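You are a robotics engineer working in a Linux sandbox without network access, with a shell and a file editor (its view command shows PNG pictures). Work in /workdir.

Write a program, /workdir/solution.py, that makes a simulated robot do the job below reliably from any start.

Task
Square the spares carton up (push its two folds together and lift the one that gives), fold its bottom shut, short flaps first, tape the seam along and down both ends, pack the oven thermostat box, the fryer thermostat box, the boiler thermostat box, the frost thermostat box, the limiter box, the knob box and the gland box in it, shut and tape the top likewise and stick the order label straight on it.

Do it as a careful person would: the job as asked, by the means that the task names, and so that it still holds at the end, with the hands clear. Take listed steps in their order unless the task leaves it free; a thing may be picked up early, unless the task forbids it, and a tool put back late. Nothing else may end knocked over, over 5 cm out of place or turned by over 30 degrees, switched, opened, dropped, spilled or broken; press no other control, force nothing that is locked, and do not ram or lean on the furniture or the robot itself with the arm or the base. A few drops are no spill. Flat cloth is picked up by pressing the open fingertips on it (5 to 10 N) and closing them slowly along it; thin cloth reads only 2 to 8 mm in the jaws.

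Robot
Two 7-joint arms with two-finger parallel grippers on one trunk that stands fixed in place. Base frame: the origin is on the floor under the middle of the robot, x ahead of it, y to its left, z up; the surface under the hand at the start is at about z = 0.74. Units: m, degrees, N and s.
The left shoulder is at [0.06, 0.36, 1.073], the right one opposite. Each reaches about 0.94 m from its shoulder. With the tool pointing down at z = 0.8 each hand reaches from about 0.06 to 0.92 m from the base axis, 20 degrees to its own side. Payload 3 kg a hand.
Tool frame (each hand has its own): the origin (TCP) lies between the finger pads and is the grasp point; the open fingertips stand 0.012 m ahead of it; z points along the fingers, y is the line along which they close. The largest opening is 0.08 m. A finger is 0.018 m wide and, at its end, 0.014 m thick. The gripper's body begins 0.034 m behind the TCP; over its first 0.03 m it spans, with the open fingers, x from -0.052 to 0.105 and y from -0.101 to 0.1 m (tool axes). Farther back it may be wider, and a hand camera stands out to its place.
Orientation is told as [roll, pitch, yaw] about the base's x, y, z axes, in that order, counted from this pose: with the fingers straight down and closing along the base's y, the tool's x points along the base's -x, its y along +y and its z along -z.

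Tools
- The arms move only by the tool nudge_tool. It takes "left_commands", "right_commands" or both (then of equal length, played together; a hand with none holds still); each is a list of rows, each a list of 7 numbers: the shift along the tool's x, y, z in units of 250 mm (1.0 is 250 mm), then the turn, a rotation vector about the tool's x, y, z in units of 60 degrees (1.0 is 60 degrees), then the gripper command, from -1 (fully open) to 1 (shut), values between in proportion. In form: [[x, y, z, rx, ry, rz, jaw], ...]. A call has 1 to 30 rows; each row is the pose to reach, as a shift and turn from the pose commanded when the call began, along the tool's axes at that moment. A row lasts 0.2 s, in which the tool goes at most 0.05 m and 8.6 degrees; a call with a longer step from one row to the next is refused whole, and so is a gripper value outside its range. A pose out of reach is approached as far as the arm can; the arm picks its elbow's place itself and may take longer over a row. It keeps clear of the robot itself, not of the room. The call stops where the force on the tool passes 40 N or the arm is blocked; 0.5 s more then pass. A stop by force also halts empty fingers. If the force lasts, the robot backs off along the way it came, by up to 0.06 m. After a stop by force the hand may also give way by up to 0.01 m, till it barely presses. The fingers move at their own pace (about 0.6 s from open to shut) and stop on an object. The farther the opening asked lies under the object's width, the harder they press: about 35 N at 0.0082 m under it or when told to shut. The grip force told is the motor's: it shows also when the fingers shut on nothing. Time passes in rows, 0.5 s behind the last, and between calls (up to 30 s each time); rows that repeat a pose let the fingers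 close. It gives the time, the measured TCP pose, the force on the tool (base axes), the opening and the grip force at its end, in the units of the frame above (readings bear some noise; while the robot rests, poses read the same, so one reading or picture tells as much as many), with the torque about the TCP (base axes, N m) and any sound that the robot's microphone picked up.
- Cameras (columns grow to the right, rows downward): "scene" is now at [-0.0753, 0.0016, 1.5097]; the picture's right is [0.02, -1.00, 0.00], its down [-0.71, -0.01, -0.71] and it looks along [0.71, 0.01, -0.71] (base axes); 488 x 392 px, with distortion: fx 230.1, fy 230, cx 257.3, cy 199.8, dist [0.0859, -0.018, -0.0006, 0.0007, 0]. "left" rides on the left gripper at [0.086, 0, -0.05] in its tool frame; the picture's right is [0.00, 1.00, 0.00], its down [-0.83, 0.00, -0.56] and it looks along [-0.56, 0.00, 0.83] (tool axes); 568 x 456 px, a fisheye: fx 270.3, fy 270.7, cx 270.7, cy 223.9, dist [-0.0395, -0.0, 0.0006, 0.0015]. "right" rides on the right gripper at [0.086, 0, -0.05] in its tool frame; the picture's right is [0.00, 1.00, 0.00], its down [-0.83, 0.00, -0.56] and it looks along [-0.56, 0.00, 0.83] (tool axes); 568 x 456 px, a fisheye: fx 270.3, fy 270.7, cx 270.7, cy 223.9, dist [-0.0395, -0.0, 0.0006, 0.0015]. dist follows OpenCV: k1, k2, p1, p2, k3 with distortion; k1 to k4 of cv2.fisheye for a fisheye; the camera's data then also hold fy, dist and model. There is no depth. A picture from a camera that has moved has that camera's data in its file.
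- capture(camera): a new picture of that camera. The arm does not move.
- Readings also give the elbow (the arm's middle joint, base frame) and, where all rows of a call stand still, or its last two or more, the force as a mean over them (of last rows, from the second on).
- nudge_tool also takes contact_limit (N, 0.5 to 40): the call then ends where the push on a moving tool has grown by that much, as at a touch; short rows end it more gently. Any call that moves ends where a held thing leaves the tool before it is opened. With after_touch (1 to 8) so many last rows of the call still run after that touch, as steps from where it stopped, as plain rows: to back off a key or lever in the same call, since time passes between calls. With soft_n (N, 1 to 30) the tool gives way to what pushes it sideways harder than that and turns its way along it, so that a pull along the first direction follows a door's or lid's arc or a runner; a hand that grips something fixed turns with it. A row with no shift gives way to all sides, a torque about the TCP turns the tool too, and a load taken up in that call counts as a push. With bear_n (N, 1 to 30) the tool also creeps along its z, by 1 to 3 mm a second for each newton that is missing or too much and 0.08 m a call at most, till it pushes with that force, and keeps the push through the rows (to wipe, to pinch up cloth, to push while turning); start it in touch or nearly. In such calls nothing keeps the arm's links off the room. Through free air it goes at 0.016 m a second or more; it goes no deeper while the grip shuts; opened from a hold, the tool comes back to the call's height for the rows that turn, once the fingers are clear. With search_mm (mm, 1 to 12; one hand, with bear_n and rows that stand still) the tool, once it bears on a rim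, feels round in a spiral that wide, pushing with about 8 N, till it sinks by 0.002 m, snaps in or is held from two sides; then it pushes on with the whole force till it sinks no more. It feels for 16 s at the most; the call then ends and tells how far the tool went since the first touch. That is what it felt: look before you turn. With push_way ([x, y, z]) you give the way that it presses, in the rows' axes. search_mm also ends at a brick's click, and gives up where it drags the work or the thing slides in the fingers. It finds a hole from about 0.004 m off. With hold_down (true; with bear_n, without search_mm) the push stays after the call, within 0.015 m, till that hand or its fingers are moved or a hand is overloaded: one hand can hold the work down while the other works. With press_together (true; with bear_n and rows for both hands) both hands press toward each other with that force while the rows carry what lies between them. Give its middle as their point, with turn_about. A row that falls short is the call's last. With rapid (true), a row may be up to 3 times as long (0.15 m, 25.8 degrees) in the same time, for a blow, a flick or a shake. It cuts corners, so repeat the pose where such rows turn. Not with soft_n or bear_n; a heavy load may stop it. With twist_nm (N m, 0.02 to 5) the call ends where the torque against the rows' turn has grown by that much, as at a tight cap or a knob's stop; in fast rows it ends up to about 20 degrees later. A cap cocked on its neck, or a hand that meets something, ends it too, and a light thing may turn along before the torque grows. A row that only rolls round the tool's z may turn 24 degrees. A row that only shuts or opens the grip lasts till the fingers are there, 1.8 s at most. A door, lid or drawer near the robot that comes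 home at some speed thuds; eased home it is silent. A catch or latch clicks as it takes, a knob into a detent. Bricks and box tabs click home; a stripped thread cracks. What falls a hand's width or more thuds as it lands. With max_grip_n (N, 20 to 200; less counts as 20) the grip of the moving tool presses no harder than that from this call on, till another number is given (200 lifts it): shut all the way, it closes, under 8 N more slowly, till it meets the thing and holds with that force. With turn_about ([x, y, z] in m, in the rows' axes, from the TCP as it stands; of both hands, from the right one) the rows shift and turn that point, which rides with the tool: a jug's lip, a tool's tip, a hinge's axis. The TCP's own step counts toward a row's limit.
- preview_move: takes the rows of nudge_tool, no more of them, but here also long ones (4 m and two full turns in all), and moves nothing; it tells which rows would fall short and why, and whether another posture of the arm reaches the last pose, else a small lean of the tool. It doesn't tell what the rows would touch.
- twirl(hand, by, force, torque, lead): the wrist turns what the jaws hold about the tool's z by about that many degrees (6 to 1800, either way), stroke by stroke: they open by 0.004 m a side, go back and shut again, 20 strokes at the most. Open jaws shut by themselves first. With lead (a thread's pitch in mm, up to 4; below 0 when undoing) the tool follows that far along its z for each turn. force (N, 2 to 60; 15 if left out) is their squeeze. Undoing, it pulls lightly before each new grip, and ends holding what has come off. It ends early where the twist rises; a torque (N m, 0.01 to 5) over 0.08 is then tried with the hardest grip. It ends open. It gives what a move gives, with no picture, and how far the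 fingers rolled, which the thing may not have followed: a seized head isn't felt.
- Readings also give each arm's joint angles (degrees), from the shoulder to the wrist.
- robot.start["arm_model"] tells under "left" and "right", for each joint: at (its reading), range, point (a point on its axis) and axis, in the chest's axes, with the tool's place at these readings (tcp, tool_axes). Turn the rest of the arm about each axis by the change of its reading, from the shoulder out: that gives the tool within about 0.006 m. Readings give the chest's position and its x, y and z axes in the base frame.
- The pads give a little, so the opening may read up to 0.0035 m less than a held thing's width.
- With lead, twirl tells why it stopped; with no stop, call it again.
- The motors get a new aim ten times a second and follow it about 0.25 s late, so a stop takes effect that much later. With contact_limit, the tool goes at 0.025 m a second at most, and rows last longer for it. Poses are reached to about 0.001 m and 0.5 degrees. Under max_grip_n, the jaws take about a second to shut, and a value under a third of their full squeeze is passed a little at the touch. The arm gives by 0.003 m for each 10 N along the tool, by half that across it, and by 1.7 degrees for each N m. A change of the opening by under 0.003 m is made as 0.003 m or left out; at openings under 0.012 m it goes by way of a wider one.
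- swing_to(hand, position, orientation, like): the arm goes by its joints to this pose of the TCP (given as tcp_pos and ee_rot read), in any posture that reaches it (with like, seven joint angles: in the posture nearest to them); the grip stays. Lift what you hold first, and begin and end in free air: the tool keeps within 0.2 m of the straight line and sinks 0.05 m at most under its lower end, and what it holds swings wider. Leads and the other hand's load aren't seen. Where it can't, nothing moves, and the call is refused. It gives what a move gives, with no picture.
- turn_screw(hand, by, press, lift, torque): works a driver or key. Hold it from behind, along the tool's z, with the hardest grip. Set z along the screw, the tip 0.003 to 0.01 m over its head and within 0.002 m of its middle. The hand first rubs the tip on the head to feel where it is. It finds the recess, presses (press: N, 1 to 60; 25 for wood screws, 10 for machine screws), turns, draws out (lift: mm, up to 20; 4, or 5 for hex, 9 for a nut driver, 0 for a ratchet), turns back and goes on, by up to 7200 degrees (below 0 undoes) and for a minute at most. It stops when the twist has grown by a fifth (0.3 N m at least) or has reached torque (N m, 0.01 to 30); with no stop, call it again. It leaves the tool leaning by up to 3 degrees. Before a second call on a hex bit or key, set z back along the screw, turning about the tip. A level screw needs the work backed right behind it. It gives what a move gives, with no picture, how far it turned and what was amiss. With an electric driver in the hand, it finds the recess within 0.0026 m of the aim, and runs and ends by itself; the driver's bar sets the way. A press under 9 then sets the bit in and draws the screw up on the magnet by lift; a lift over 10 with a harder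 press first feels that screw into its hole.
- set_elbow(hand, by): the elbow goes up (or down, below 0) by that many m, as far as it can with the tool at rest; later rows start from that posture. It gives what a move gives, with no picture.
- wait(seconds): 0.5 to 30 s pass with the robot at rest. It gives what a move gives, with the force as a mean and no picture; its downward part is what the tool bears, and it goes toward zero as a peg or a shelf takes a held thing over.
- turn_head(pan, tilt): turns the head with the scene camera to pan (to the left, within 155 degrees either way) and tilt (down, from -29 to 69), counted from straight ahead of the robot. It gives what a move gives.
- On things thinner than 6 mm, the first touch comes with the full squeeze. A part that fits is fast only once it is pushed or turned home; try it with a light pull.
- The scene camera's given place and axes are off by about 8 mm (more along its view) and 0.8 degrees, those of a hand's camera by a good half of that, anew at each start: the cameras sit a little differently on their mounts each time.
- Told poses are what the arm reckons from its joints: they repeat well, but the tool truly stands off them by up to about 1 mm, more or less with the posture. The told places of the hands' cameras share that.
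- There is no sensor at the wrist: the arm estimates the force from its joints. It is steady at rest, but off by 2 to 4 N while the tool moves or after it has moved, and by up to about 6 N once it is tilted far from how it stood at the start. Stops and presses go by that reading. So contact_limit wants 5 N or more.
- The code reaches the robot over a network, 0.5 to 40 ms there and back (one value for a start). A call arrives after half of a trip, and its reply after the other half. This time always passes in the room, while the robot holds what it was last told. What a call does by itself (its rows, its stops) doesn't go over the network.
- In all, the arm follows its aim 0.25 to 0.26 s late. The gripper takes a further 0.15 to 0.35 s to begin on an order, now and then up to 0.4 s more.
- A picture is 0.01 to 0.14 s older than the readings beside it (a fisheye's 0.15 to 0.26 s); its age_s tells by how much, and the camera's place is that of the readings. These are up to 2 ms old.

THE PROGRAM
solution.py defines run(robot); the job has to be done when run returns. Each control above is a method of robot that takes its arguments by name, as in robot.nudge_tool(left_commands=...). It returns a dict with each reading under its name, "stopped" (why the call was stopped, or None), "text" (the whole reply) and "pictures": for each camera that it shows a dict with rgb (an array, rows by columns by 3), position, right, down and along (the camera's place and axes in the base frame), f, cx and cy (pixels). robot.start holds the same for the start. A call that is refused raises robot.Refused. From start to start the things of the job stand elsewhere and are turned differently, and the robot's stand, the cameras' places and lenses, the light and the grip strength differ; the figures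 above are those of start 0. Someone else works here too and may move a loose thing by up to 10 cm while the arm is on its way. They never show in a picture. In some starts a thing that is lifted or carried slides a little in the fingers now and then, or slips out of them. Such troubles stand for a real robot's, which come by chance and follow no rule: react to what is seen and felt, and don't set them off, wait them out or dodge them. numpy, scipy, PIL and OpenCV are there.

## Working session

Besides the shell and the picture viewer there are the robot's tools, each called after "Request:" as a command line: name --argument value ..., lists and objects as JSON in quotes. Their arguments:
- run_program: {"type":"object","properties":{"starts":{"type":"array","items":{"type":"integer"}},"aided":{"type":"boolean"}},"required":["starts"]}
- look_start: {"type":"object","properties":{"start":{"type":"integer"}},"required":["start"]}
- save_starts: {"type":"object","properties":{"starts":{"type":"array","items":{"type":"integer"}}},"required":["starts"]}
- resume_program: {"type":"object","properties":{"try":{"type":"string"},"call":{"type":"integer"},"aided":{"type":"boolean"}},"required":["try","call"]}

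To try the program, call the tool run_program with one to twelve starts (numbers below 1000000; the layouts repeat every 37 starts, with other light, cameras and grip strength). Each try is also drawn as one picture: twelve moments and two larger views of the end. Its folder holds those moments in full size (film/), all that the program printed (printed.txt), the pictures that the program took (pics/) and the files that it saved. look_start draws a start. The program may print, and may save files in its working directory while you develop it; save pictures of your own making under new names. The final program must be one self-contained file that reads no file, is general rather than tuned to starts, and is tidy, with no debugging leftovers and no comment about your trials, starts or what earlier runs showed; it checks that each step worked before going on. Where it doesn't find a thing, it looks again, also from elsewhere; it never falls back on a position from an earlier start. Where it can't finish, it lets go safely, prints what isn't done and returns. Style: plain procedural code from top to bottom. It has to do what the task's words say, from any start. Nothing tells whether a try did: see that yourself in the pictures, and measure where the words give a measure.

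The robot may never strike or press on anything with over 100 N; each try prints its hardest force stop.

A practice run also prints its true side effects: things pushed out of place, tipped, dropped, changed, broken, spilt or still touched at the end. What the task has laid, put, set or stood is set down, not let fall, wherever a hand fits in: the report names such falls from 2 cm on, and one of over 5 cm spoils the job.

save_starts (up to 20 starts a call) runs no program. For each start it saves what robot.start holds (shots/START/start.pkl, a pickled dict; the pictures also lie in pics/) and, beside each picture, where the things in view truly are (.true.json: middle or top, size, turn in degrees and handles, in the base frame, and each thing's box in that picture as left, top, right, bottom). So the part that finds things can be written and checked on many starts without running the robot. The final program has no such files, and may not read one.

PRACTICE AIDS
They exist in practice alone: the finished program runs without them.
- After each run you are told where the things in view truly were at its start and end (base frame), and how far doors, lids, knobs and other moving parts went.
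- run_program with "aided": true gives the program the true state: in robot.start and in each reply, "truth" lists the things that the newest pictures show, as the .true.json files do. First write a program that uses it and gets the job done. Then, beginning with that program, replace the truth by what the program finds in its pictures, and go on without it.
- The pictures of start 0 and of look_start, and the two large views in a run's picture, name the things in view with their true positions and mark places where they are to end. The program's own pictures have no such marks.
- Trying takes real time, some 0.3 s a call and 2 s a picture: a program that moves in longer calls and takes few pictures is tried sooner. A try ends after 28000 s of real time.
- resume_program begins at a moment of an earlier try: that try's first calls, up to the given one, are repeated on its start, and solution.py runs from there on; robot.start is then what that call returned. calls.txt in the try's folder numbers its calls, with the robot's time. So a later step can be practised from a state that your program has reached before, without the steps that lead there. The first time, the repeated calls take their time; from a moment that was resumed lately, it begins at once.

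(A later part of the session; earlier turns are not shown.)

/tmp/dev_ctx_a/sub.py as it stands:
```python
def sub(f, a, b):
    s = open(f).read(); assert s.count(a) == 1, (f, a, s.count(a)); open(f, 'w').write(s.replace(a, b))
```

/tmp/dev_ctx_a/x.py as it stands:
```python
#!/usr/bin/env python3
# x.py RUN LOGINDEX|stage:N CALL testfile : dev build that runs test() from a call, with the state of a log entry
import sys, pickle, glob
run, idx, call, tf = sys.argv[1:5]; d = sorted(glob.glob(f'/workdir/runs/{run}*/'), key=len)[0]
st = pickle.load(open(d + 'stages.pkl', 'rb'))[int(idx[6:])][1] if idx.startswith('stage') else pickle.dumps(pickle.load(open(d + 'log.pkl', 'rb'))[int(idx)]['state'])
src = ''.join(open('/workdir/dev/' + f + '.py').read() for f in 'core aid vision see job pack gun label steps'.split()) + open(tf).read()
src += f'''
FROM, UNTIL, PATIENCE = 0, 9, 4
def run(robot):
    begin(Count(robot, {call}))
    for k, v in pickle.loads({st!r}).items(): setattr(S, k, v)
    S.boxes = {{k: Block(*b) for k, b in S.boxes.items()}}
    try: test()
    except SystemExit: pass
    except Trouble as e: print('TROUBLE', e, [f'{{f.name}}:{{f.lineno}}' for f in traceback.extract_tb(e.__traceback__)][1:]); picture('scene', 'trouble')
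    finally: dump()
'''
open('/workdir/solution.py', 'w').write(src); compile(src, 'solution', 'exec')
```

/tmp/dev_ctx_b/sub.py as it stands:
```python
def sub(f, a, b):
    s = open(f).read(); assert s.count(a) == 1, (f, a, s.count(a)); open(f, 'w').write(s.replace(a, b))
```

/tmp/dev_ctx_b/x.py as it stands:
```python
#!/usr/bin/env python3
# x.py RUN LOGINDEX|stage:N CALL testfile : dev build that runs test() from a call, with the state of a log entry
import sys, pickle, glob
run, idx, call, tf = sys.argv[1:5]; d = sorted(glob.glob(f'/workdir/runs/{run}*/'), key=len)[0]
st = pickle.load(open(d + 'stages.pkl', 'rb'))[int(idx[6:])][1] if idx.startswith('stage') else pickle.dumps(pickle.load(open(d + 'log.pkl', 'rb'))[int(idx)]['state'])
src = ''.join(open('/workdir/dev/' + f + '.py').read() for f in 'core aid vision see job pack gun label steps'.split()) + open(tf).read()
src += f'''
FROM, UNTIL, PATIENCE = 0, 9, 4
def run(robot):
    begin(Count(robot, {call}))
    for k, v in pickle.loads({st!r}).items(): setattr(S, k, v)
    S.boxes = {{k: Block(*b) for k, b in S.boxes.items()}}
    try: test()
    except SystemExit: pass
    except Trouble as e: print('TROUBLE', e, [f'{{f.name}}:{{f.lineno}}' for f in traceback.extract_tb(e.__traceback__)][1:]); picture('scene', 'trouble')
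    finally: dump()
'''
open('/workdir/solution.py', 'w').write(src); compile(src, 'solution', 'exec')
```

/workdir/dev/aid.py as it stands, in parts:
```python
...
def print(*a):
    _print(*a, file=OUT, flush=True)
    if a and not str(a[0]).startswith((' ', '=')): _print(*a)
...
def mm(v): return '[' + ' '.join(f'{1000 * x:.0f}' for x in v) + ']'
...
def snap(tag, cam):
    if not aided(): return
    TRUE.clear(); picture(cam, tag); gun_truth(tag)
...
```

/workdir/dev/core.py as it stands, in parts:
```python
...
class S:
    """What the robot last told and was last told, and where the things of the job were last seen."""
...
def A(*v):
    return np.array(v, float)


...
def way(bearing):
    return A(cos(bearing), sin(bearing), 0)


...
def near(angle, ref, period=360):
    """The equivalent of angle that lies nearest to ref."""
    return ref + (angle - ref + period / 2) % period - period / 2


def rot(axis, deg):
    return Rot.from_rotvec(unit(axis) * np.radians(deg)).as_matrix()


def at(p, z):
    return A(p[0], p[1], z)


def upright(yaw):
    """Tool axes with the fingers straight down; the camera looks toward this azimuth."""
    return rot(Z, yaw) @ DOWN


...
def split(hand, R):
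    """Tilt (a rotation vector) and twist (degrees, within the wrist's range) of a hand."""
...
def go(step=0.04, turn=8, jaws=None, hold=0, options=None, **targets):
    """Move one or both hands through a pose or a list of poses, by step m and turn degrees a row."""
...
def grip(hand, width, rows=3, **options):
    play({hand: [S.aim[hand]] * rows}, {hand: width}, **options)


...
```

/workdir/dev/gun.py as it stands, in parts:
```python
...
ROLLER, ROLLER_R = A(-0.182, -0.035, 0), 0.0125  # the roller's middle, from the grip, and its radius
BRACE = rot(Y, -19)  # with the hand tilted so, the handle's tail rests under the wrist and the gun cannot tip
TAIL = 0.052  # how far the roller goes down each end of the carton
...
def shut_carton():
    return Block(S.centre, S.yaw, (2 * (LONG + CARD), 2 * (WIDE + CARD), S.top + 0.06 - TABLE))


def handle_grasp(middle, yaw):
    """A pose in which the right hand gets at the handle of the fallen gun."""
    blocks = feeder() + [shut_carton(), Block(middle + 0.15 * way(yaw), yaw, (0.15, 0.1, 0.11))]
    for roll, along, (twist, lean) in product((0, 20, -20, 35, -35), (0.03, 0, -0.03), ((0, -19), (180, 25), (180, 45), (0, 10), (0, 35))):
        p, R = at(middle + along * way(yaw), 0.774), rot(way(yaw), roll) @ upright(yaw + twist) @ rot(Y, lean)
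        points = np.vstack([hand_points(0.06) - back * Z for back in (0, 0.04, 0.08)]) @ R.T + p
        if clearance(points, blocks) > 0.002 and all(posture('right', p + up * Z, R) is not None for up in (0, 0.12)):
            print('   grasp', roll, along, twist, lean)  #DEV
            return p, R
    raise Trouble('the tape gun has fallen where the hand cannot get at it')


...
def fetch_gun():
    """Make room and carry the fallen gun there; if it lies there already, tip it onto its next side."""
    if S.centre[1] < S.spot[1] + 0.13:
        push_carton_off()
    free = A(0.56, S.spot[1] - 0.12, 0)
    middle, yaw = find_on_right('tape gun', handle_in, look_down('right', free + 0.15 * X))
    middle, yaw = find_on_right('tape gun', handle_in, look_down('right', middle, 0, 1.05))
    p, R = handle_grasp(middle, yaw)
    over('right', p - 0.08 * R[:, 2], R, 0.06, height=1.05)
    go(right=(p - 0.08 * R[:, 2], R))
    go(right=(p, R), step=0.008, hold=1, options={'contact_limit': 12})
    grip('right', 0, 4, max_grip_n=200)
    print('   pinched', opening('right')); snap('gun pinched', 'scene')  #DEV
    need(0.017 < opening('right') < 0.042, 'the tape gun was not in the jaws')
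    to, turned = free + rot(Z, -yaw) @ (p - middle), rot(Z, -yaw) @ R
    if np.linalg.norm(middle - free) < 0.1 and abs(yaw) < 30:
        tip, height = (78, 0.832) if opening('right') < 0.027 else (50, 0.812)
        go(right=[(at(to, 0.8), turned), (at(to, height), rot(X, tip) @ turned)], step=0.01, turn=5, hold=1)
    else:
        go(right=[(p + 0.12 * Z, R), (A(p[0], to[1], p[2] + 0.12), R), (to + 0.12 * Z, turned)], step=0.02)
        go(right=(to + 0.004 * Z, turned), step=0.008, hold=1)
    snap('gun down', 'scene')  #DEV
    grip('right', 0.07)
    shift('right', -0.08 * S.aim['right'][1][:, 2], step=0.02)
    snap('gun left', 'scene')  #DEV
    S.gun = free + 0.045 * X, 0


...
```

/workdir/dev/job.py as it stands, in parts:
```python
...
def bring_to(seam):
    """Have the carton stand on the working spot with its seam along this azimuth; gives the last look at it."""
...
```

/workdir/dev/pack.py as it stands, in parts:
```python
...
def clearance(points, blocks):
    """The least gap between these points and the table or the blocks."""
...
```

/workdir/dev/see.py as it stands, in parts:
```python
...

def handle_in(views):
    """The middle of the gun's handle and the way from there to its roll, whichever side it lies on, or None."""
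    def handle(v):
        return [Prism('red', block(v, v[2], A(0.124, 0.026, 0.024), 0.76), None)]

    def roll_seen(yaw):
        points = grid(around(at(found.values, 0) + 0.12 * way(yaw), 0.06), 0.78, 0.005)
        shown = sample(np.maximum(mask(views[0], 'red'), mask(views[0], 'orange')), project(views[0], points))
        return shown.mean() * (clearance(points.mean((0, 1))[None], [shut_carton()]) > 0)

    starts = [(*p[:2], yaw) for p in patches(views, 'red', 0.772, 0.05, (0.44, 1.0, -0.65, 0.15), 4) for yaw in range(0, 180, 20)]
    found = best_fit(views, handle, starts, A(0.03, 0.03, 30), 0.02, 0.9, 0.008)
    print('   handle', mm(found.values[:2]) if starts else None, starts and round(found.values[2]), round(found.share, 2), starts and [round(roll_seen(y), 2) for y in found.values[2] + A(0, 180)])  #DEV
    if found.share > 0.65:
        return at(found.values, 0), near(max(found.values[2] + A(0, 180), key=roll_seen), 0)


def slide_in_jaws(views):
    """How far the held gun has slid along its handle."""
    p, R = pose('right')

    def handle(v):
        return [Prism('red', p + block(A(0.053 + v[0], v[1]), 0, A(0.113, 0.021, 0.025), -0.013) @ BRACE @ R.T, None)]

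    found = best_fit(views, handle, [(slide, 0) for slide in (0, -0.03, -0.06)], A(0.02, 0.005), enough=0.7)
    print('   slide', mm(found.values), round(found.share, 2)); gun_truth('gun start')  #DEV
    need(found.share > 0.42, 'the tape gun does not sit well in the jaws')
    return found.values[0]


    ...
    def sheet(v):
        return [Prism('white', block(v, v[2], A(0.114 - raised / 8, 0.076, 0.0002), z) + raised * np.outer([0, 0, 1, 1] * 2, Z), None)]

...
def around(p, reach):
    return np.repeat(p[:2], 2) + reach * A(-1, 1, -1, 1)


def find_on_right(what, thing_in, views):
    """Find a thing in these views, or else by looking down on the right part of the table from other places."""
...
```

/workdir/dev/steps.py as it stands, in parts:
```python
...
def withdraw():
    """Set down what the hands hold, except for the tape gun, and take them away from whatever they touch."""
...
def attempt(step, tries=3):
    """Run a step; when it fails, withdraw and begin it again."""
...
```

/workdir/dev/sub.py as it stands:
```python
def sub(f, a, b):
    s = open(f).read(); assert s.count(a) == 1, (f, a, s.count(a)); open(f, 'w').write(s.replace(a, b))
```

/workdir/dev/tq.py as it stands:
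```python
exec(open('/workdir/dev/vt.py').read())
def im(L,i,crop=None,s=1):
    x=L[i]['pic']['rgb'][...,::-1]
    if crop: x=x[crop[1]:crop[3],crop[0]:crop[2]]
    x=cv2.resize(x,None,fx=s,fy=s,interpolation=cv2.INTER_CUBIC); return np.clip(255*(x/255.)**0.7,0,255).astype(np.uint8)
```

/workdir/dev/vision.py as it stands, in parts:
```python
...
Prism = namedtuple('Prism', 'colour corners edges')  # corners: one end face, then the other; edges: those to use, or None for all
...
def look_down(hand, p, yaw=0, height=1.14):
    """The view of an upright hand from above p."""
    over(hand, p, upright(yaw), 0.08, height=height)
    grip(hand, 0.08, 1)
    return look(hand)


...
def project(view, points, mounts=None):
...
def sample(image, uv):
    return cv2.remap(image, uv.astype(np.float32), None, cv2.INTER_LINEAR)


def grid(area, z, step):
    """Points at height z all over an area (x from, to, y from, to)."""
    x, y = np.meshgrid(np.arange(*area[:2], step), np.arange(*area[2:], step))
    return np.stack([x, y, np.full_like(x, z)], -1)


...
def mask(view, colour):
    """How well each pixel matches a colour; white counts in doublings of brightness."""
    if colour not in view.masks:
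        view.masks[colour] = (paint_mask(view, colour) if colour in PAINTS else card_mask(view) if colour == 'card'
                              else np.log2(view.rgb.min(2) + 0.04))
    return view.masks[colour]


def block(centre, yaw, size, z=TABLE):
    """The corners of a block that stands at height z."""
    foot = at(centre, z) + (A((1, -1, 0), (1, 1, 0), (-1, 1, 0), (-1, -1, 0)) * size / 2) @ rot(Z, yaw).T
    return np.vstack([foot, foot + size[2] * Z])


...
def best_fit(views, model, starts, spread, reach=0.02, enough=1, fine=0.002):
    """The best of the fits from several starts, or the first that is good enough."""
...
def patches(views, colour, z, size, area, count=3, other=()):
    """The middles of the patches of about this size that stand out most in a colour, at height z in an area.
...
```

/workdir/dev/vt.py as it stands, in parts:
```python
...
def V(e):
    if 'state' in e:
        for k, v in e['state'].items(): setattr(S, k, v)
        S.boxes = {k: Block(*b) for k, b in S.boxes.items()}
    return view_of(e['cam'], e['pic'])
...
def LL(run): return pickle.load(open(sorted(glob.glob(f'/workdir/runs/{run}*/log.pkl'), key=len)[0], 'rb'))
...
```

View /workdir/view/a.png

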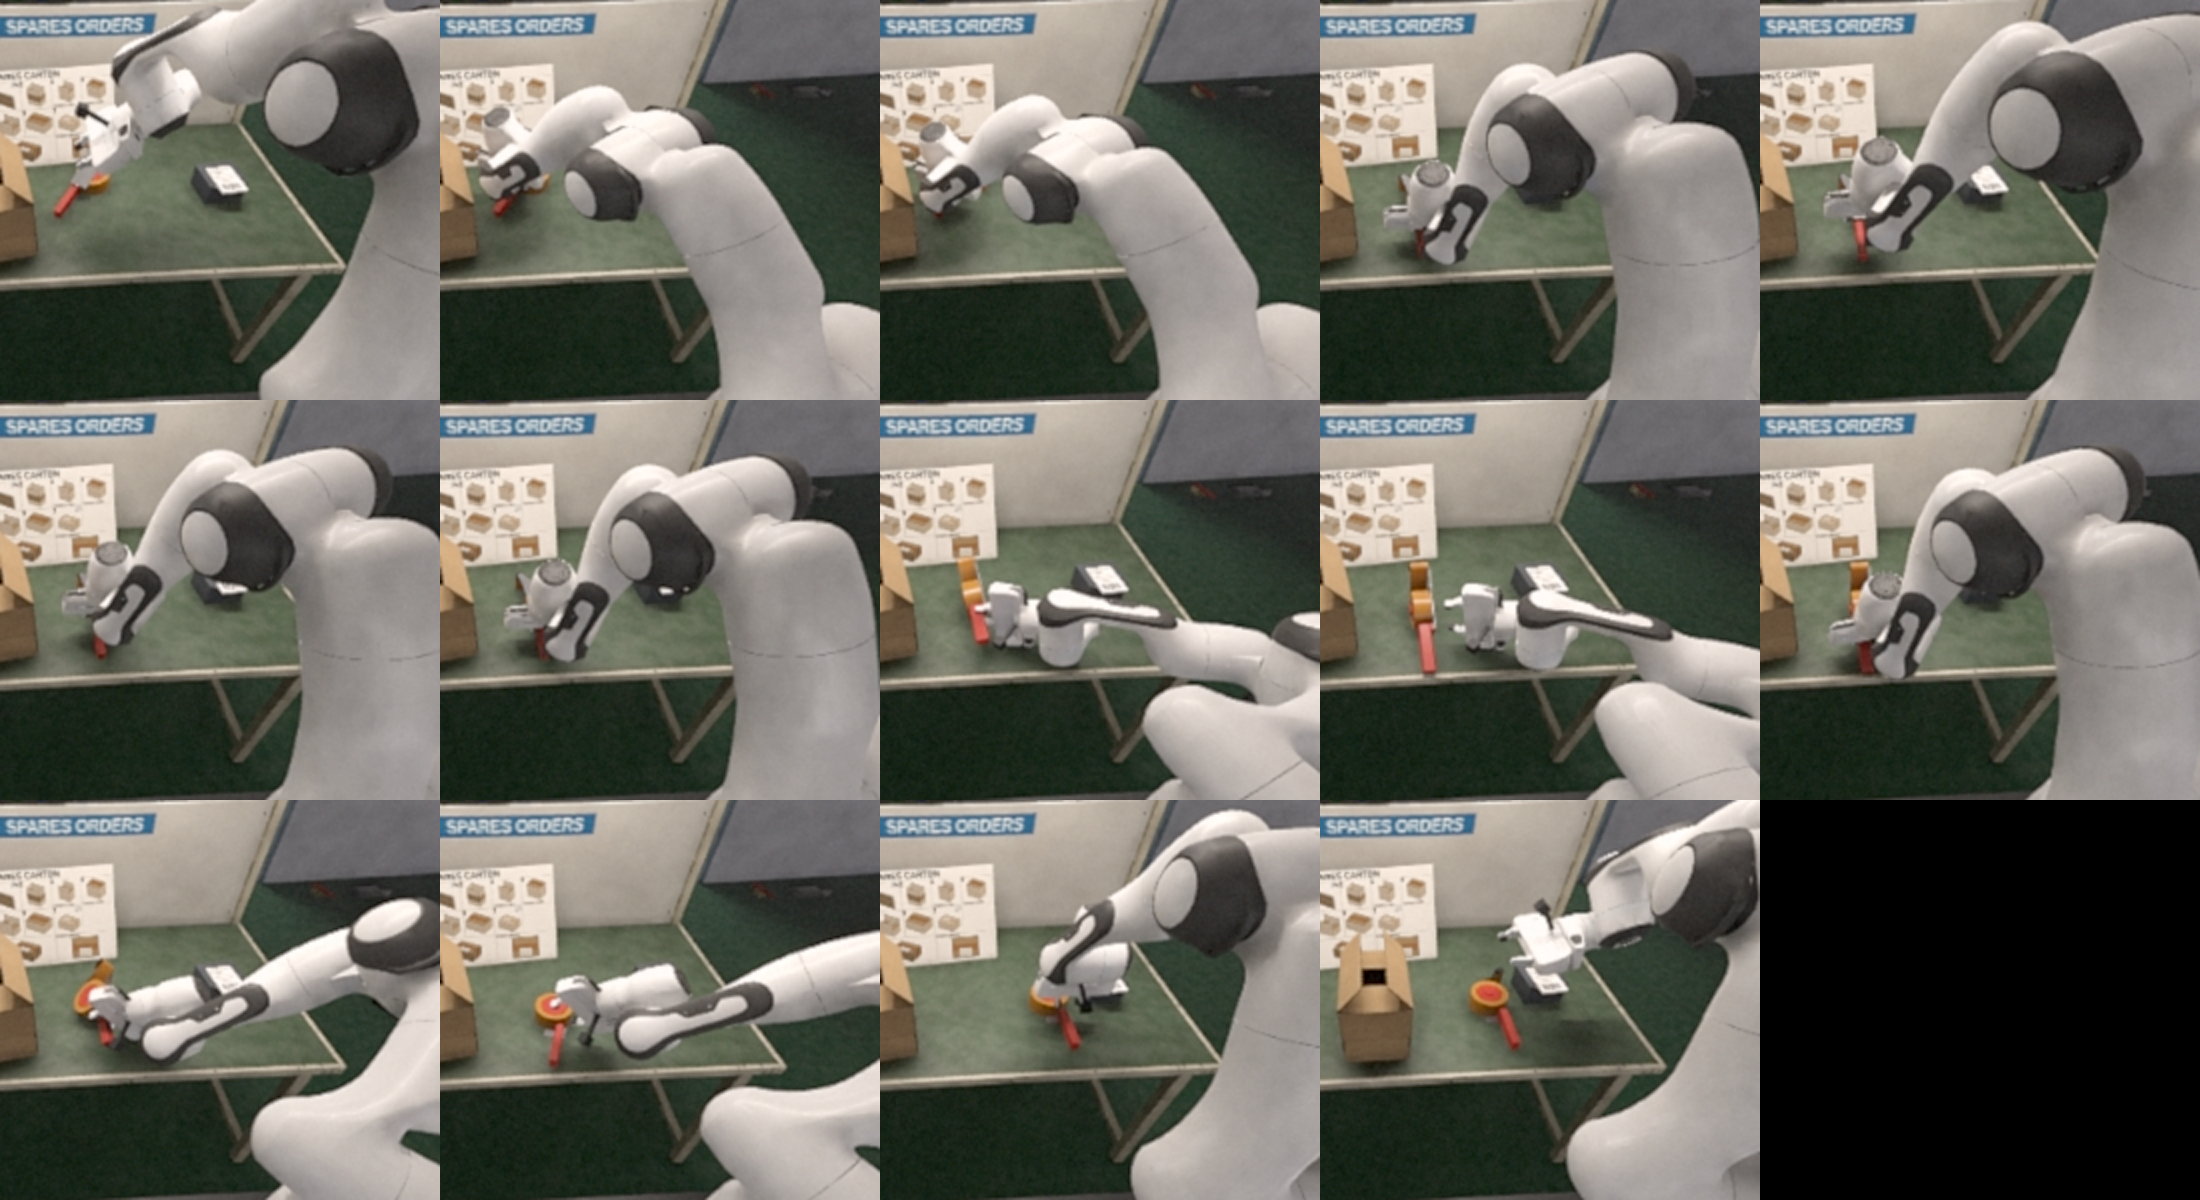

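```bash
cd /workdir/dev; cat > /tmp/q.py <<'E'
exec(open('/workdir/dev/tq.py').read())
L=LL('117_start303')
ims=[]
for i in (7,8,23,24,31,40,41,42,43,45):
    v=V(L[i]); 
    x=im(L,i); m=mask(v,'red')
    c,_=cv2.findContours(np.uint8(m>0.5),cv2.RETR_LIST,cv2.CHAIN_APPROX_NONE)
    x=cv2.resize(x,None,fx=2,fy=2); cv2.drawContours(x,[2*k for k in c],-1,(255,255,0),1)
    ims.append(x[100:700,300:900])
sheet(ims,5,440)
E
python3 /tmp/q.py
```

```text
(no output)
```

View /workdir/view/a.png

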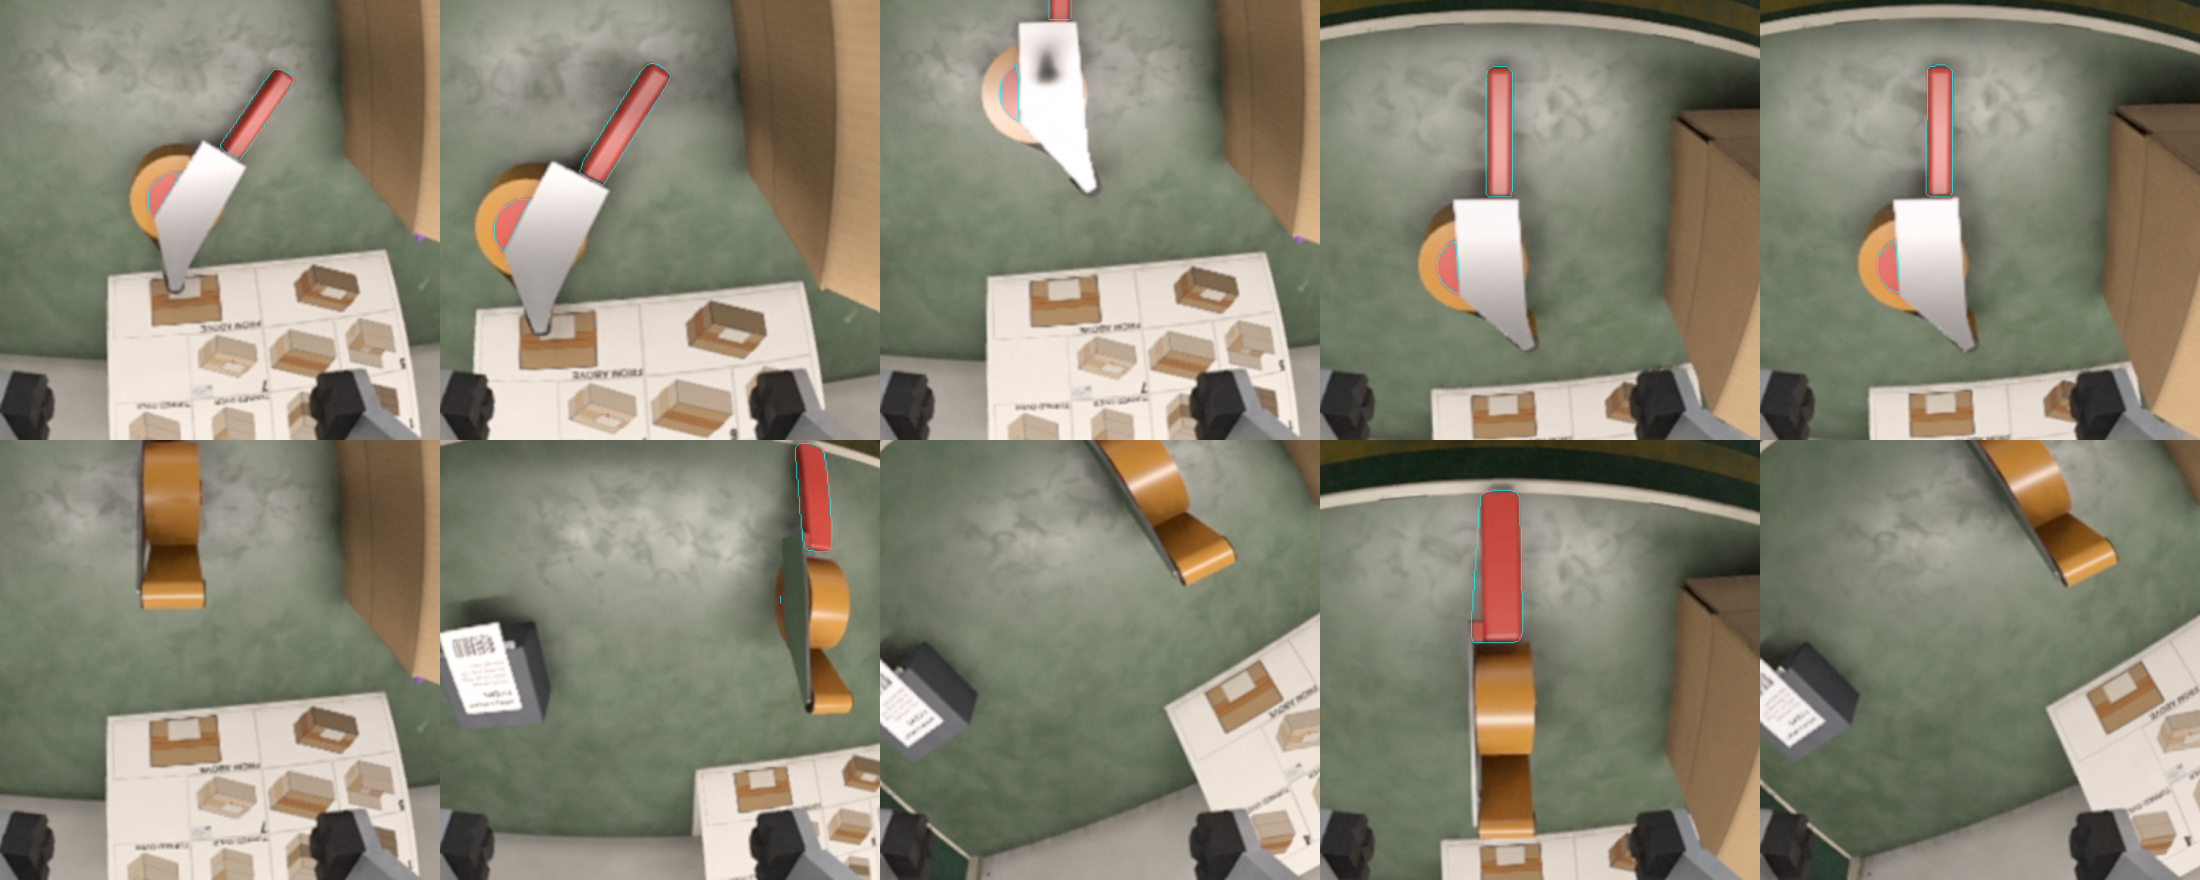

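```bash
cd /workdir/dev; cat > /tmp/e.py <<'E'
from sub import sub
s=open('see.py').read()
a=s.index('def handle_in(views):'); b=s.index('def slide_in_jaws')
s=s[:a]+'''def handle_in(views):
    """The middle of the gun's handle and the way from there to its roll, whichever side it lies on, or None."""
    def handle(v):
        return [Prism('red', v[:3] + block(0 * X, 0, A(0.122, 0.026, 0.026), -0.013) @ (rot(Z, v[3]) @ rot(Y, v[4])).T, None)]

    def roll_seen(yaw):
        points = grid(around(found.values[:3] + 0.12 * way(yaw), 0.06), 0.78, 0.005)
        shown = sample(np.maximum(mask(views[0], 'red'), mask(views[0], 'orange')), project(views[0], points))
        return shown.mean() * (clearance(points.mean((0, 1))[None], [shut_carton()]) > 0)

    tries = product(patches(views, 'red', 0.775, 0.08, (0.42, 1.0, -0.65, 0.15)), (0, -0.03, 0.03), range(0, 180, 20))
    starts = [(*at(p + d * way(yaw), 0.775), yaw, 0) for p, d, yaw in tries]
    found = best_fit(views, handle, starts, A(0.03, 0.03, 0.01, 30, 10), 0.02, 0.93, 0.008)
    print('   handle', starts and (mm(found.values[:3]), np.round(found.values[3:]), np.round([roll_seen(y) for y in found.values[3] + A(0, 180)], 2)), round(found.share, 2))  #DEV
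    if found.share > 0.65:
        return found.values[:3], near(max(found.values[3] + A(0, 180), key=roll_seen), 0)


'''+s[b:]
open('see.py','w').write(s)
E
PYTHONPATH=. python3 /tmp/e.py; cat > t_h.py <<'E'
exec(open('/workdir/dev/tq.py').read())
import sys
_s=open('/workdir/dev/see.py').read(); exec(_s[_s.index('def handle_in(views):'):_s.index('def slide_in_jaws')])
L=LL('117_start303')
for I in ((7,),(8,),(7,8),(23,),(24,),(23,24),(30,31),(40,),(41,),(43,),(40,43),(45,),(40,45)):
    t0=time.time(); print(I,end=''); handle_in([V(L[i]) for i in I]); print('      ',round(time.time()-t0,1),[(t['centre'],t['yaw'],t['tilt']) for i in I for t in L[i]['truth'] if 'gun' in t['name']][:1])
E
python3 t_h.py
```

```text
(7,)   handle ('[723.5 -41.0 751.8]', array([-30.,   4.]), array([0.21, 0.03], dtype=float32)) 1.0
       0.1 []
(8,)   handle ('[726.0 -43.3 752.3]', array([-30.,   2.]), array([0.22, 0.03], dtype=float32)) 1.0
       0.1 []
(7, 8)   handle ('[726.0 -41.6 747.5]', array([-31.,  -4.]), array([0.23, 0.03], dtype=float32)) 1.0
       0.1 []
(23,)   handle ('[555.9 -129.0 760.9]', array([-0.,  1.]), array([0.16, 0.  ], dtype=float32)) 1.0
       0.1 []
(24,)   handle ('[568.6 -128.3 753.0]', array([-0.,  1.]), array([0.2 , 0.01], dtype=float32)) 1.0
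       0.1 []
(23, 24)   handle ('[566.2 -128.4 753.2]', array([ 0., -5.]), array([0.17, 0.  ], dtype=float32)) 0.93
       0.1 []
(30, 31)   handle ('[567.8 -124.3 754.3]', array([-0., -1.]), array([0.17, 0.  ], dtype=float32)) 0.93
       0.1 []
(40,)   handle ('[531.8 -141.6 778.3]', array([167.,   2.]), array([0.  , 0.43], dtype=float32)) 0.64
       0.5 []
(41,)   handle ('[524.8 -142.5 779.2]', array([ 9., -5.]), array([0.47, 0.  ], dtype=float32)) 1.0
       0.1 []
(43,)   handle ('[520.4 -137.1 798.1]', array([4., 6.]), array([0.48, 0.  ], dtype=float32)) 0.73
       0.9 [([0.61, -0.138, 0.789], 1.0, 90)]
(40, 43)   handle ('[522.1 -137.2 794.4]', array([3., 6.]), array([0.45, 0.  ], dtype=float32)) 0.65
       1.3 [([0.61, -0.138, 0.789], 1.0, 90)]
(45,)   handle ('[525.5 -142.7 780.5]', array([ 8., -6.]), array([0.43, 0.  ], dtype=float32)) 0.7
       0.5 []
(40, 45)   handle ('[526.3 -142.5 784.7]', array([ 7., -6.]), array([0.44, 0.  ], dtype=float32)) 0.62
       0.8 []
```

```bash
cd /workdir/dev; cat > /tmp/e.py <<'E'
from sub import sub
sub('see.py','''        return [Prism('red', v[:3] + block(0 * X, 0, A(0.122, 0.026, 0.026), -0.013) @ (rot(Z, v[3]) @ rot(Y, v[4])).T, None)]''',
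'''        corners = block(0 * X, 0, A(0.125, 0.027 + v[5], 0.027 - v[5]), v[5] / 2 - 0.0135)
        return [Prism('red', v[:3] + corners @ (rot(Z, v[3]) @ rot(Y, v[4])).T, None)]''')
sub('see.py',"0.775), yaw, 0) for","0.775), yaw, 0, 0) for")
sub('see.py',"A(0.03, 0.03, 0.01, 30, 10)","A(0.03, 0.03, 0.01, 30, 10, 0.004)")
sub('see.py',"np.round(found.values[3:]),","np.round(found.values[3:] * (1, 1, 1000)),")
E
PYTHONPATH=. python3 /tmp/e.py; python3 t_h.py
```

```text
(7,)   handle ('[719.6 -41.1 759.7]', array([-33.,  -7.,  -8.]), array([0.27, 0.03], dtype=float32)) 0.95
       0.1 []
(8,)   handle ('[725.9 -43.6 756.2]', array([-30.,   4.,  -6.]), array([0.22, 0.02], dtype=float32)) 0.96
       0.0 []
(7, 8)   handle ('[724.2 -42.2 754.4]', array([-31.,  -3.,  -7.]), array([0.23, 0.03], dtype=float32)) 0.98
       0.1 []
(23,)   handle ('[554.8 -129.1 772.7]', array([-0., -0., -7.]), array([0.16, 0.  ], dtype=float32)) 1.0
       0.0 []
(24,)   handle ('[568.1 -128.5 762.3]', array([-0., 15., -6.]), array([0.2 , 0.01], dtype=float32)) 1.0
       0.0 []
(23, 24)   handle ('[554.1 -128.7 773.9]', array([-0., -3., -7.]), array([0.16, 0.  ], dtype=float32)) 0.95
       0.1 []
(30, 31)   handle ('[562.5 -124.6 771.6]', array([-0.,  7., -6.]), array([0.16, 0.  ], dtype=float32)) 0.98
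       0.1 []
(40,)   handle ('[529.9 -139.3 780.1]', array([175.,   5.,   9.]), array([0.  , 0.45], dtype=float32)) 0.9
       0.4 []
(41,)   handle ('[524.4 -140.2 774.5]', array([10., -4., -2.]), array([0.48, 0.  ], dtype=float32)) 1.0
       0.1 []
(43,)   handle ('[522.5 -140.5 783.6]', array([ -2., -18.,   8.]), array([0.48, 0.  ], dtype=float32)) 0.95
       0.2 [([0.61, -0.138, 0.789], 1.0, 90)]
(40, 43)   handle ('[524.7 -140.9 780.2]', array([ -2., -13.,  10.]), array([0.45, 0.  ], dtype=float32)) 0.93
       0.1 [([0.61, -0.138, 0.789], 1.0, 90)]
(45,)   handle ('[524.7 -140.9 780.3]', array([-1., -4.,  7.]), array([0.43, 0.  ], dtype=float32)) 1.0
       0.2 []
(40, 45)   handle ('[525.3 -139.9 776.5]', array([-2., -7.,  9.]), array([0.45, 0.  ], dtype=float32)) 0.89
       0.8 []
```

```bash
cd /workdir/dev; cat > /tmp/e.py <<'E'
from sub import sub
sub('gun.py','''    middle, yaw = find_on_right('tape gun', handle_in, look_down('right', free + 0.15 * X))
    middle, yaw = find_on_right('tape gun', handle_in, look_down('right', middle, 0, 1.05))
    p, R = handle_grasp(middle, yaw)
''','''    views = look_down('right', free + 0.15 * X)
    middle, yaw = find_on_right('tape gun', handle_in, views)
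    middle, yaw = handle_in(look_down('right', middle, 0, 1.05) + views) or (middle, yaw)
    p, R = handle_grasp(middle, yaw)
''')
sub('gun.py',"at(middle + along * way(yaw), 0.774)","at(middle + along * way(yaw), max(middle[2], 0.77))")
sub('gun.py',"to, turned = free + rot(Z, -yaw) @ (p - middle), rot(Z, -yaw) @ R","to, turned = at(free + rot(Z, -yaw) @ (p - middle), p[2]), rot(Z, -yaw) @ R")
sub('gun.py',"if np.linalg.norm(middle - free) < 0.1 and","if np.linalg.norm(at(middle, 0) - free) < 0.1 and")
E
PYTHONPATH=. python3 /tmp/e.py
cat > t3.py <<'E'
def test():
    withdraw()
    attempt(put_gun_back)
    for k in DROPS:
        bring_to(0); attempt(take_gun)
        centre, top, along = S.centre, S.top, way(near(S.yaw, 0, 180)); leftward = np.cross(Z, along)
        def gun(x, z, slope):
            R = rot(leftward, -slope) @ np.column_stack([Z, along, leftward])
            return at(centre + x * along, top + z) - R @ ROLLER, R @ BRACE
        p, R = gun(0.154, 0.03, 3); up = (at(S.aim['right'][0], 1.12), S.aim['right'][1]); side = (p - 0.16 * leftward + 0.03 * Z, R)
        if k == 0: go(right=up)
        elif k == 1:
            go(right=up); a, b = split('right', up[1]), split('right', R)
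            go(right=((up[0] + side[0]) / 2, Rot.from_rotvec((a[0] + b[0]) / 2).as_matrix() @ upright((a[1] + b[1]) / 2)))
        elif k == 2: go(right=[up, side])
        elif k == 3: go(right=[up, side, (p, R)]); go(right=gun(0.154, -TAIL, 3))
        elif k == 4: go(right=[up, side, (p, R)]); go(right=[gun(0, 0.09, 8), gun(-0.17, 0.09, 8)]); go(right=gun(-0.17, 0.03, 8))
        print('DROP', k); grip('right', 0.08); S.reply = S.robot.wait(seconds=1.5); withdraw(); snap('gun fell', 'scene')
        S.troubles = 0
        attempt(put_gun_back); snap('gun end', 'scene')
    bring_to(0)
DROPS = (0, 1, 2, 3)
E
sed -n '/DROPS = /!p' t3.py > /dev/null; ./x.py 115_start303 34 147 t3.py
```

```text
(no output)
```

Request:
resume_program --try "115_start303" --call 147 --aided true

```text
start 303: the program ran to its end; ended at 725 s after 262 calls; force stops 0; side effects: none; picture: runs/118_start303/film.png
truly, at the start (base frame, m): oven thermostat box middle [0.563, 0.313, 0.76], turned -123.0 degrees; spares carton inside top [0.603, 0.015, 0.828], turned -90.0 degrees; fryer thermostat box middle [0.726, 0.273, 0.76], turned -109.0 degrees; boiler thermostat box middle [0.815, 0.405, 0.76], turned 167.0 degrees; frost thermostat box middle [0.703, 0.408, 0.76], turned -89.0 degrees; limiter box middle [0.868, 0.119, 0.758], turned 18.0 degrees; knob box middle [0.854, 0.034, 0.761], turned -57.0 degrees; gland box middle [0.849, 0.233, 0.755], turned 37.0 degrees; order label middle [0.732, -0.523, 0.815], turned -83.0 degrees; spares carton back wall middle [0.647, -0.155, 0.752], turned to 178.0 degrees (shut 90.0, open 0.0); spares carton back bottom flap middle [0.554, -0.155, 0.752], turned to 0.0 degrees (shut 90.0, open 0.0); spares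 carton back top flap middle [0.741, -0.155, 0.752], turned to 0.0 degrees (shut 90.0, open 0.0); red tape gun middle [0.669, -0.361, 0.769], turned 0.0 degrees; spares carton front bottom flap middle [0.554, 0.015, 0.742], turned to 0.0 degrees (shut 90.0, open 0.0); spares carton front top flap middle [0.742, 0.014, 0.742], turned to 0.0 degrees (shut 90.0, open 0.0); spares carton left wall middle [0.648, 0.05, 0.749], turned to 2.0 degrees (shut 90.0, open 0.0)
truly, at the end (base frame, m): spares carton middle [0.688, 0.123, 0.876], turned 50.0 degrees; oven thermostat box middle [0.563, 0.313, 0.76], turned -123.0 degrees; fryer thermostat box middle [0.737, 0.291, 0.76], turned -109.0 degrees; boiler thermostat box middle [0.815, 0.405, 0.76], turned 167.0 degrees; frost thermostat box middle [0.703, 0.408, 0.76], turned -89.0 degrees; limiter box middle [0.515, 0.252, 0.758], turned 162.0 degrees; knob box middle [0.575, 0.437, 0.761], turned -90.0 degrees; gland box middle [0.849, 0.233, 0.755], turned 37.0 degrees; order label middle [0.732, -0.523, 0.815], turned -83.0 degrees; spares carton right wall middle [0.699, 0.272, 0.876], turned to 89.9 degrees (shut 90.0, open 0.0); spares carton right bottom flap middle [0.672, 0.239, 0.926], turned to 86.6 degrees (shut 90.0, open 0.0); spares carton back bottom flap middle [0.576, 0.216, 0.96], turned to 41.4 degrees (shut 90.0, open 0.0); spares carton right top flap middle [0.699, 0.272, 0.787], turned to 0.1 degrees (shut 90.0, open 0.0); spares carton front bottom flap middle [0.666, 0.141, 0.96], turned to 40.8 degrees (shut 90.0, open 0.0); spares carton left wall middle [0.543, 0.085, 0.876], turned to 89.9 degrees (shut 90.0, open 0.0); spares carton back wall middle [0.554, 0.234, 0.876], turned to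 90.1 degrees (shut 90.0, open 0.0)
truly, parts that move: spares carton back wall turns from 90 (shut) to 0 (open) degrees: 178 at the start, 90.1 to 178 on the way, 90.1 at the end; spares carton back bottom flap turns from 90 (shut) to 0 (open) degrees: 0 at the start, 0 to 41.5 on the way, 41.4 at the end; spares carton back top flap turns from 90 (shut) to 0 (open) degrees: 0 at the start, -0.6 to 0.7 on the way, -0.1 at the end; spares carton front bottom flap turns from 90 (shut) to 0 (open) degrees: 0 at the start, 0 to 41.1 on the way, 40.8 at the end; spares carton front top flap turns from 90 (shut) to 0 (open) degrees: 0 at the start, 0 to 2 on the way, 1.7 at the end; spares carton left wall turns from 90 (shut) to 0 (open) degrees: 2 at the start, 2 to 89.9 on the way, 89.9 at the end; spares carton right bottom flap turns from 90 (shut) to 0 (open) degrees: 86.6 at the start, 86.5 to 86.6 on the way, 86.6 at the end; spares carton right wall turns from 90 (shut) to 0 (open) degrees: 89.9 at the start, 89.9 to 89.9 on the way, 89.9 at the end
take_gun: stopped in row 10 (right hand): the held thing left the tool; the commanded pose is now the measured one
DROP 0
take_gun: stopped in row 10 (right hand): the held thing left the tool; the commanded pose is now the measured one
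DROP 1
TROUBLE a pose is out of reach ['test:1853', 'bring_to:1093', 'slide_back:1054', 'take_between:1037', 'both:170', 'go:165', 'play:148', 'need:187']
```

```bash
cd /workdir/dev; cat /workdir/runs/118_start303/log.txt | cut -c1-170; cat > /tmp/q.py <<'E'
exec(open('/workdir/dev/tq.py').read())
L=LL('118_start303')
I=[i for i,e in enumerate(L) if e['cam']=='scene'][-10:]
print([(i,L[i]['tag'],L[i]['call']) for i in I])
sheet([im(L,i,(170,90,420,290),1.6) for i in I],5)
E
python3 /tmp/q.py
```

```text
   settle right False [1 -0 -1]
   carton [-3 88] 19.0 sk1 0.96 err [-0 1] -0.0
   turned F [2 -2 2] [2 2 3] lag [0 0 0] [0 -0 -0] th=90  [645 148 921] 10.0
   handle ('[719 -42 763]', array([-34., -11.,  -9.]), array([0.31, 0.03], dtype=float32)) 1.0
   handle ('[724 -42 754]', array([-32.,  -4.,  -6.]), array([0.24, 0.02], dtype=float32)) 0.98
   grasp 0 0.03 0 -19
   pinched 0.0218
   gun pinched [-61 -17 3] -32.0 176 0.0218
   gun down [-64 -18 9] 0.0 179 0.0218
   gun left [-89 -16 82] 0.0 176 0.0706
   settle right False [0 2 -0]
   handle ('[551 -129 773]', array([-0., -1., -7.]), array([0.16, 0.  ], dtype=float32)) 1.0
   handle ('[557 -129 763]', array([180.,  12.,  -6.]), array([0. , 0.2], dtype=float32)) 0.95
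   grasp 0 0.03 0 -19
   pinched 0.0218
   gun pinched [-66 -18 3] -1.0 176 0.0218
   gun down [-65 -17 10] 3.0 102 0.0218
   gun left [-51 -43 78] 3.0 90 0.0698
   settle right (array([-24.,  29.,  51., 106., -27.,  57.,  39.]), array([ 21.,  20.,   0., 107.,   0.,  53.,  21.])) [-0 0 -1]
   handle ('[535 -140 781]', array([176.,   7.,   8.]), array([0.  , 0.45], dtype=float32)) 0.87
   handle ('[527 -141 784]', array([181.,  10.,   7.]), array([0.01, 0.48], dtype=float32)) 0.88
   grasp 0 0.03 0 -19
   pinched 0.0347
   gun pinched [-57 2 -5] 4.0 90 0.0347
   gun down [-57 0 6] -7.0 40 0.0339
   gun left [-67 -58 75] -12.0 0 0.0698
   settle right (array([-37.,  45.,  71., 104., -47.,  67.,  49.]), array([ 21.,  20.,   0., 107.,   0.,  53.,  21.])) [0 1 -0]
   gun [589 -176] -11.5 1.00 err [3 0] 0.5
   carton [9 157] 9.7 sk1 0.83 err [-1 -1] -0.3
   carton [1 1] -0.1 sk1 1.00 err [-1 1] -0.1
   gun [629 -377] 0.2 0.99 err [2 0] 0.2
   label [733 -522] 6.6 1.00 err [1 1] -0.4
   aside 0.0
   gun gripped [-39 18 -0] 0.0 0 0.0218
   force 26.6
take_gun: stopped in row 10 (right hand): the held thing left the tool; the commanded pose is now the measured one
   TROUBLE call 281 t 514 ['take_gun:1481', 'go:165'] qL[-12 25 -5 110 72 94 42] qR[ 0  7 -1 136  3 18 -4]
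   gun [708 -410] 39.9 0.96 err [2 2] -0.1
   label [733 -522] 6.6 1.00 err [1 1] -0.4
   aside 0.06
   gun gripped [-40 17 0] 40.0 0 0.0218
   force 25.9
DROP 0
   gun fell [-51 35 379] 26.0 0 0.0796
   gun [649 -344] 26.1 1.00 err [2 1] 0.1
   gun end [-56 17 42] 0.0 0 0.0417
   carton [0 1] 0.5 sk1 1.00 err [-1 1] 0.5
   gun [629 -376] 0.5 1.00 err [3 -0] 0.5
   label [733 -522] 6.6 1.00 err [1 1] -0.4
   aside 0.0
   gun gripped [-39 17 -0] 0.0 0 0.0218
   force 25.7
take_gun: stopped in row 10 (right hand): the held thing left the tool; the commanded pose is now the measured one
   TROUBLE call 333 t 590 ['take_gun:1481', 'go:165'] qL[-12 25 -4 110 71 94 42] qR[ -3  7  2 136  2 18 -4]
   gun [629 -420] 7.7 1.00 err [2 1] -0.3
   label [733 -522] 6.5 1.00 err [1 1] -0.5
   aside 0.0
   gun gripped [-39 18 0] 8.0 0 0.0218
   force 26.2
DROP 1
   carton [-21 144] 50.0 sk-0 0.97 err [-1 1] -1.0
   turned F [1 1 1] [0 1 2] lag [0 0 0] [-0 -0 0] th=90  [688 123 876] 50.0
   handle ('[860 -65 776]', array([85.,  5., -3.]), array([0.02, 0.66], dtype=float32)) 1.0
   handle ('[858 -65 780]', array([84.,  7., -4.]), array([0.02, 0.62], dtype=float32)) 0.99
   grasp 20 0 0 10
   pinched 0.0238
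   gun pinched [-79 16 -33] -99.0 13 0.0238
   gun down [-79 18 -30] -1.0 20 0.0218
   gun left [-111 12 51] -2.0 0 0.0698
   gun [606 -127] -2.0 1.00 err [3 1] -0.0
   settle right False [-1 1 2]
   gun end [-56 18 41] 1.0 0 0.0417
   carton [-14 189] 48.7 sk-1 0.96 err [-0 -0] -1.3
TROUBLE a pose is out of reach ['test:1853', 'bring_to:1093', 'slide_back:1054', 'take_between:1037', 'both:170', 'go:165', 'play:148', 'need:187']
[(46, 'gun gripped', 331), (47, 'trouble', 334), (49, 'gun gripped', 346), (50, 'gun fell', 356), (57, 'turned', 374), (60, 'gun pinched', 385), (61, 'gun down', 388), (62, 'gun left', 391), (64, 'gun end', 404), (67, 'trouble', 409)]
```

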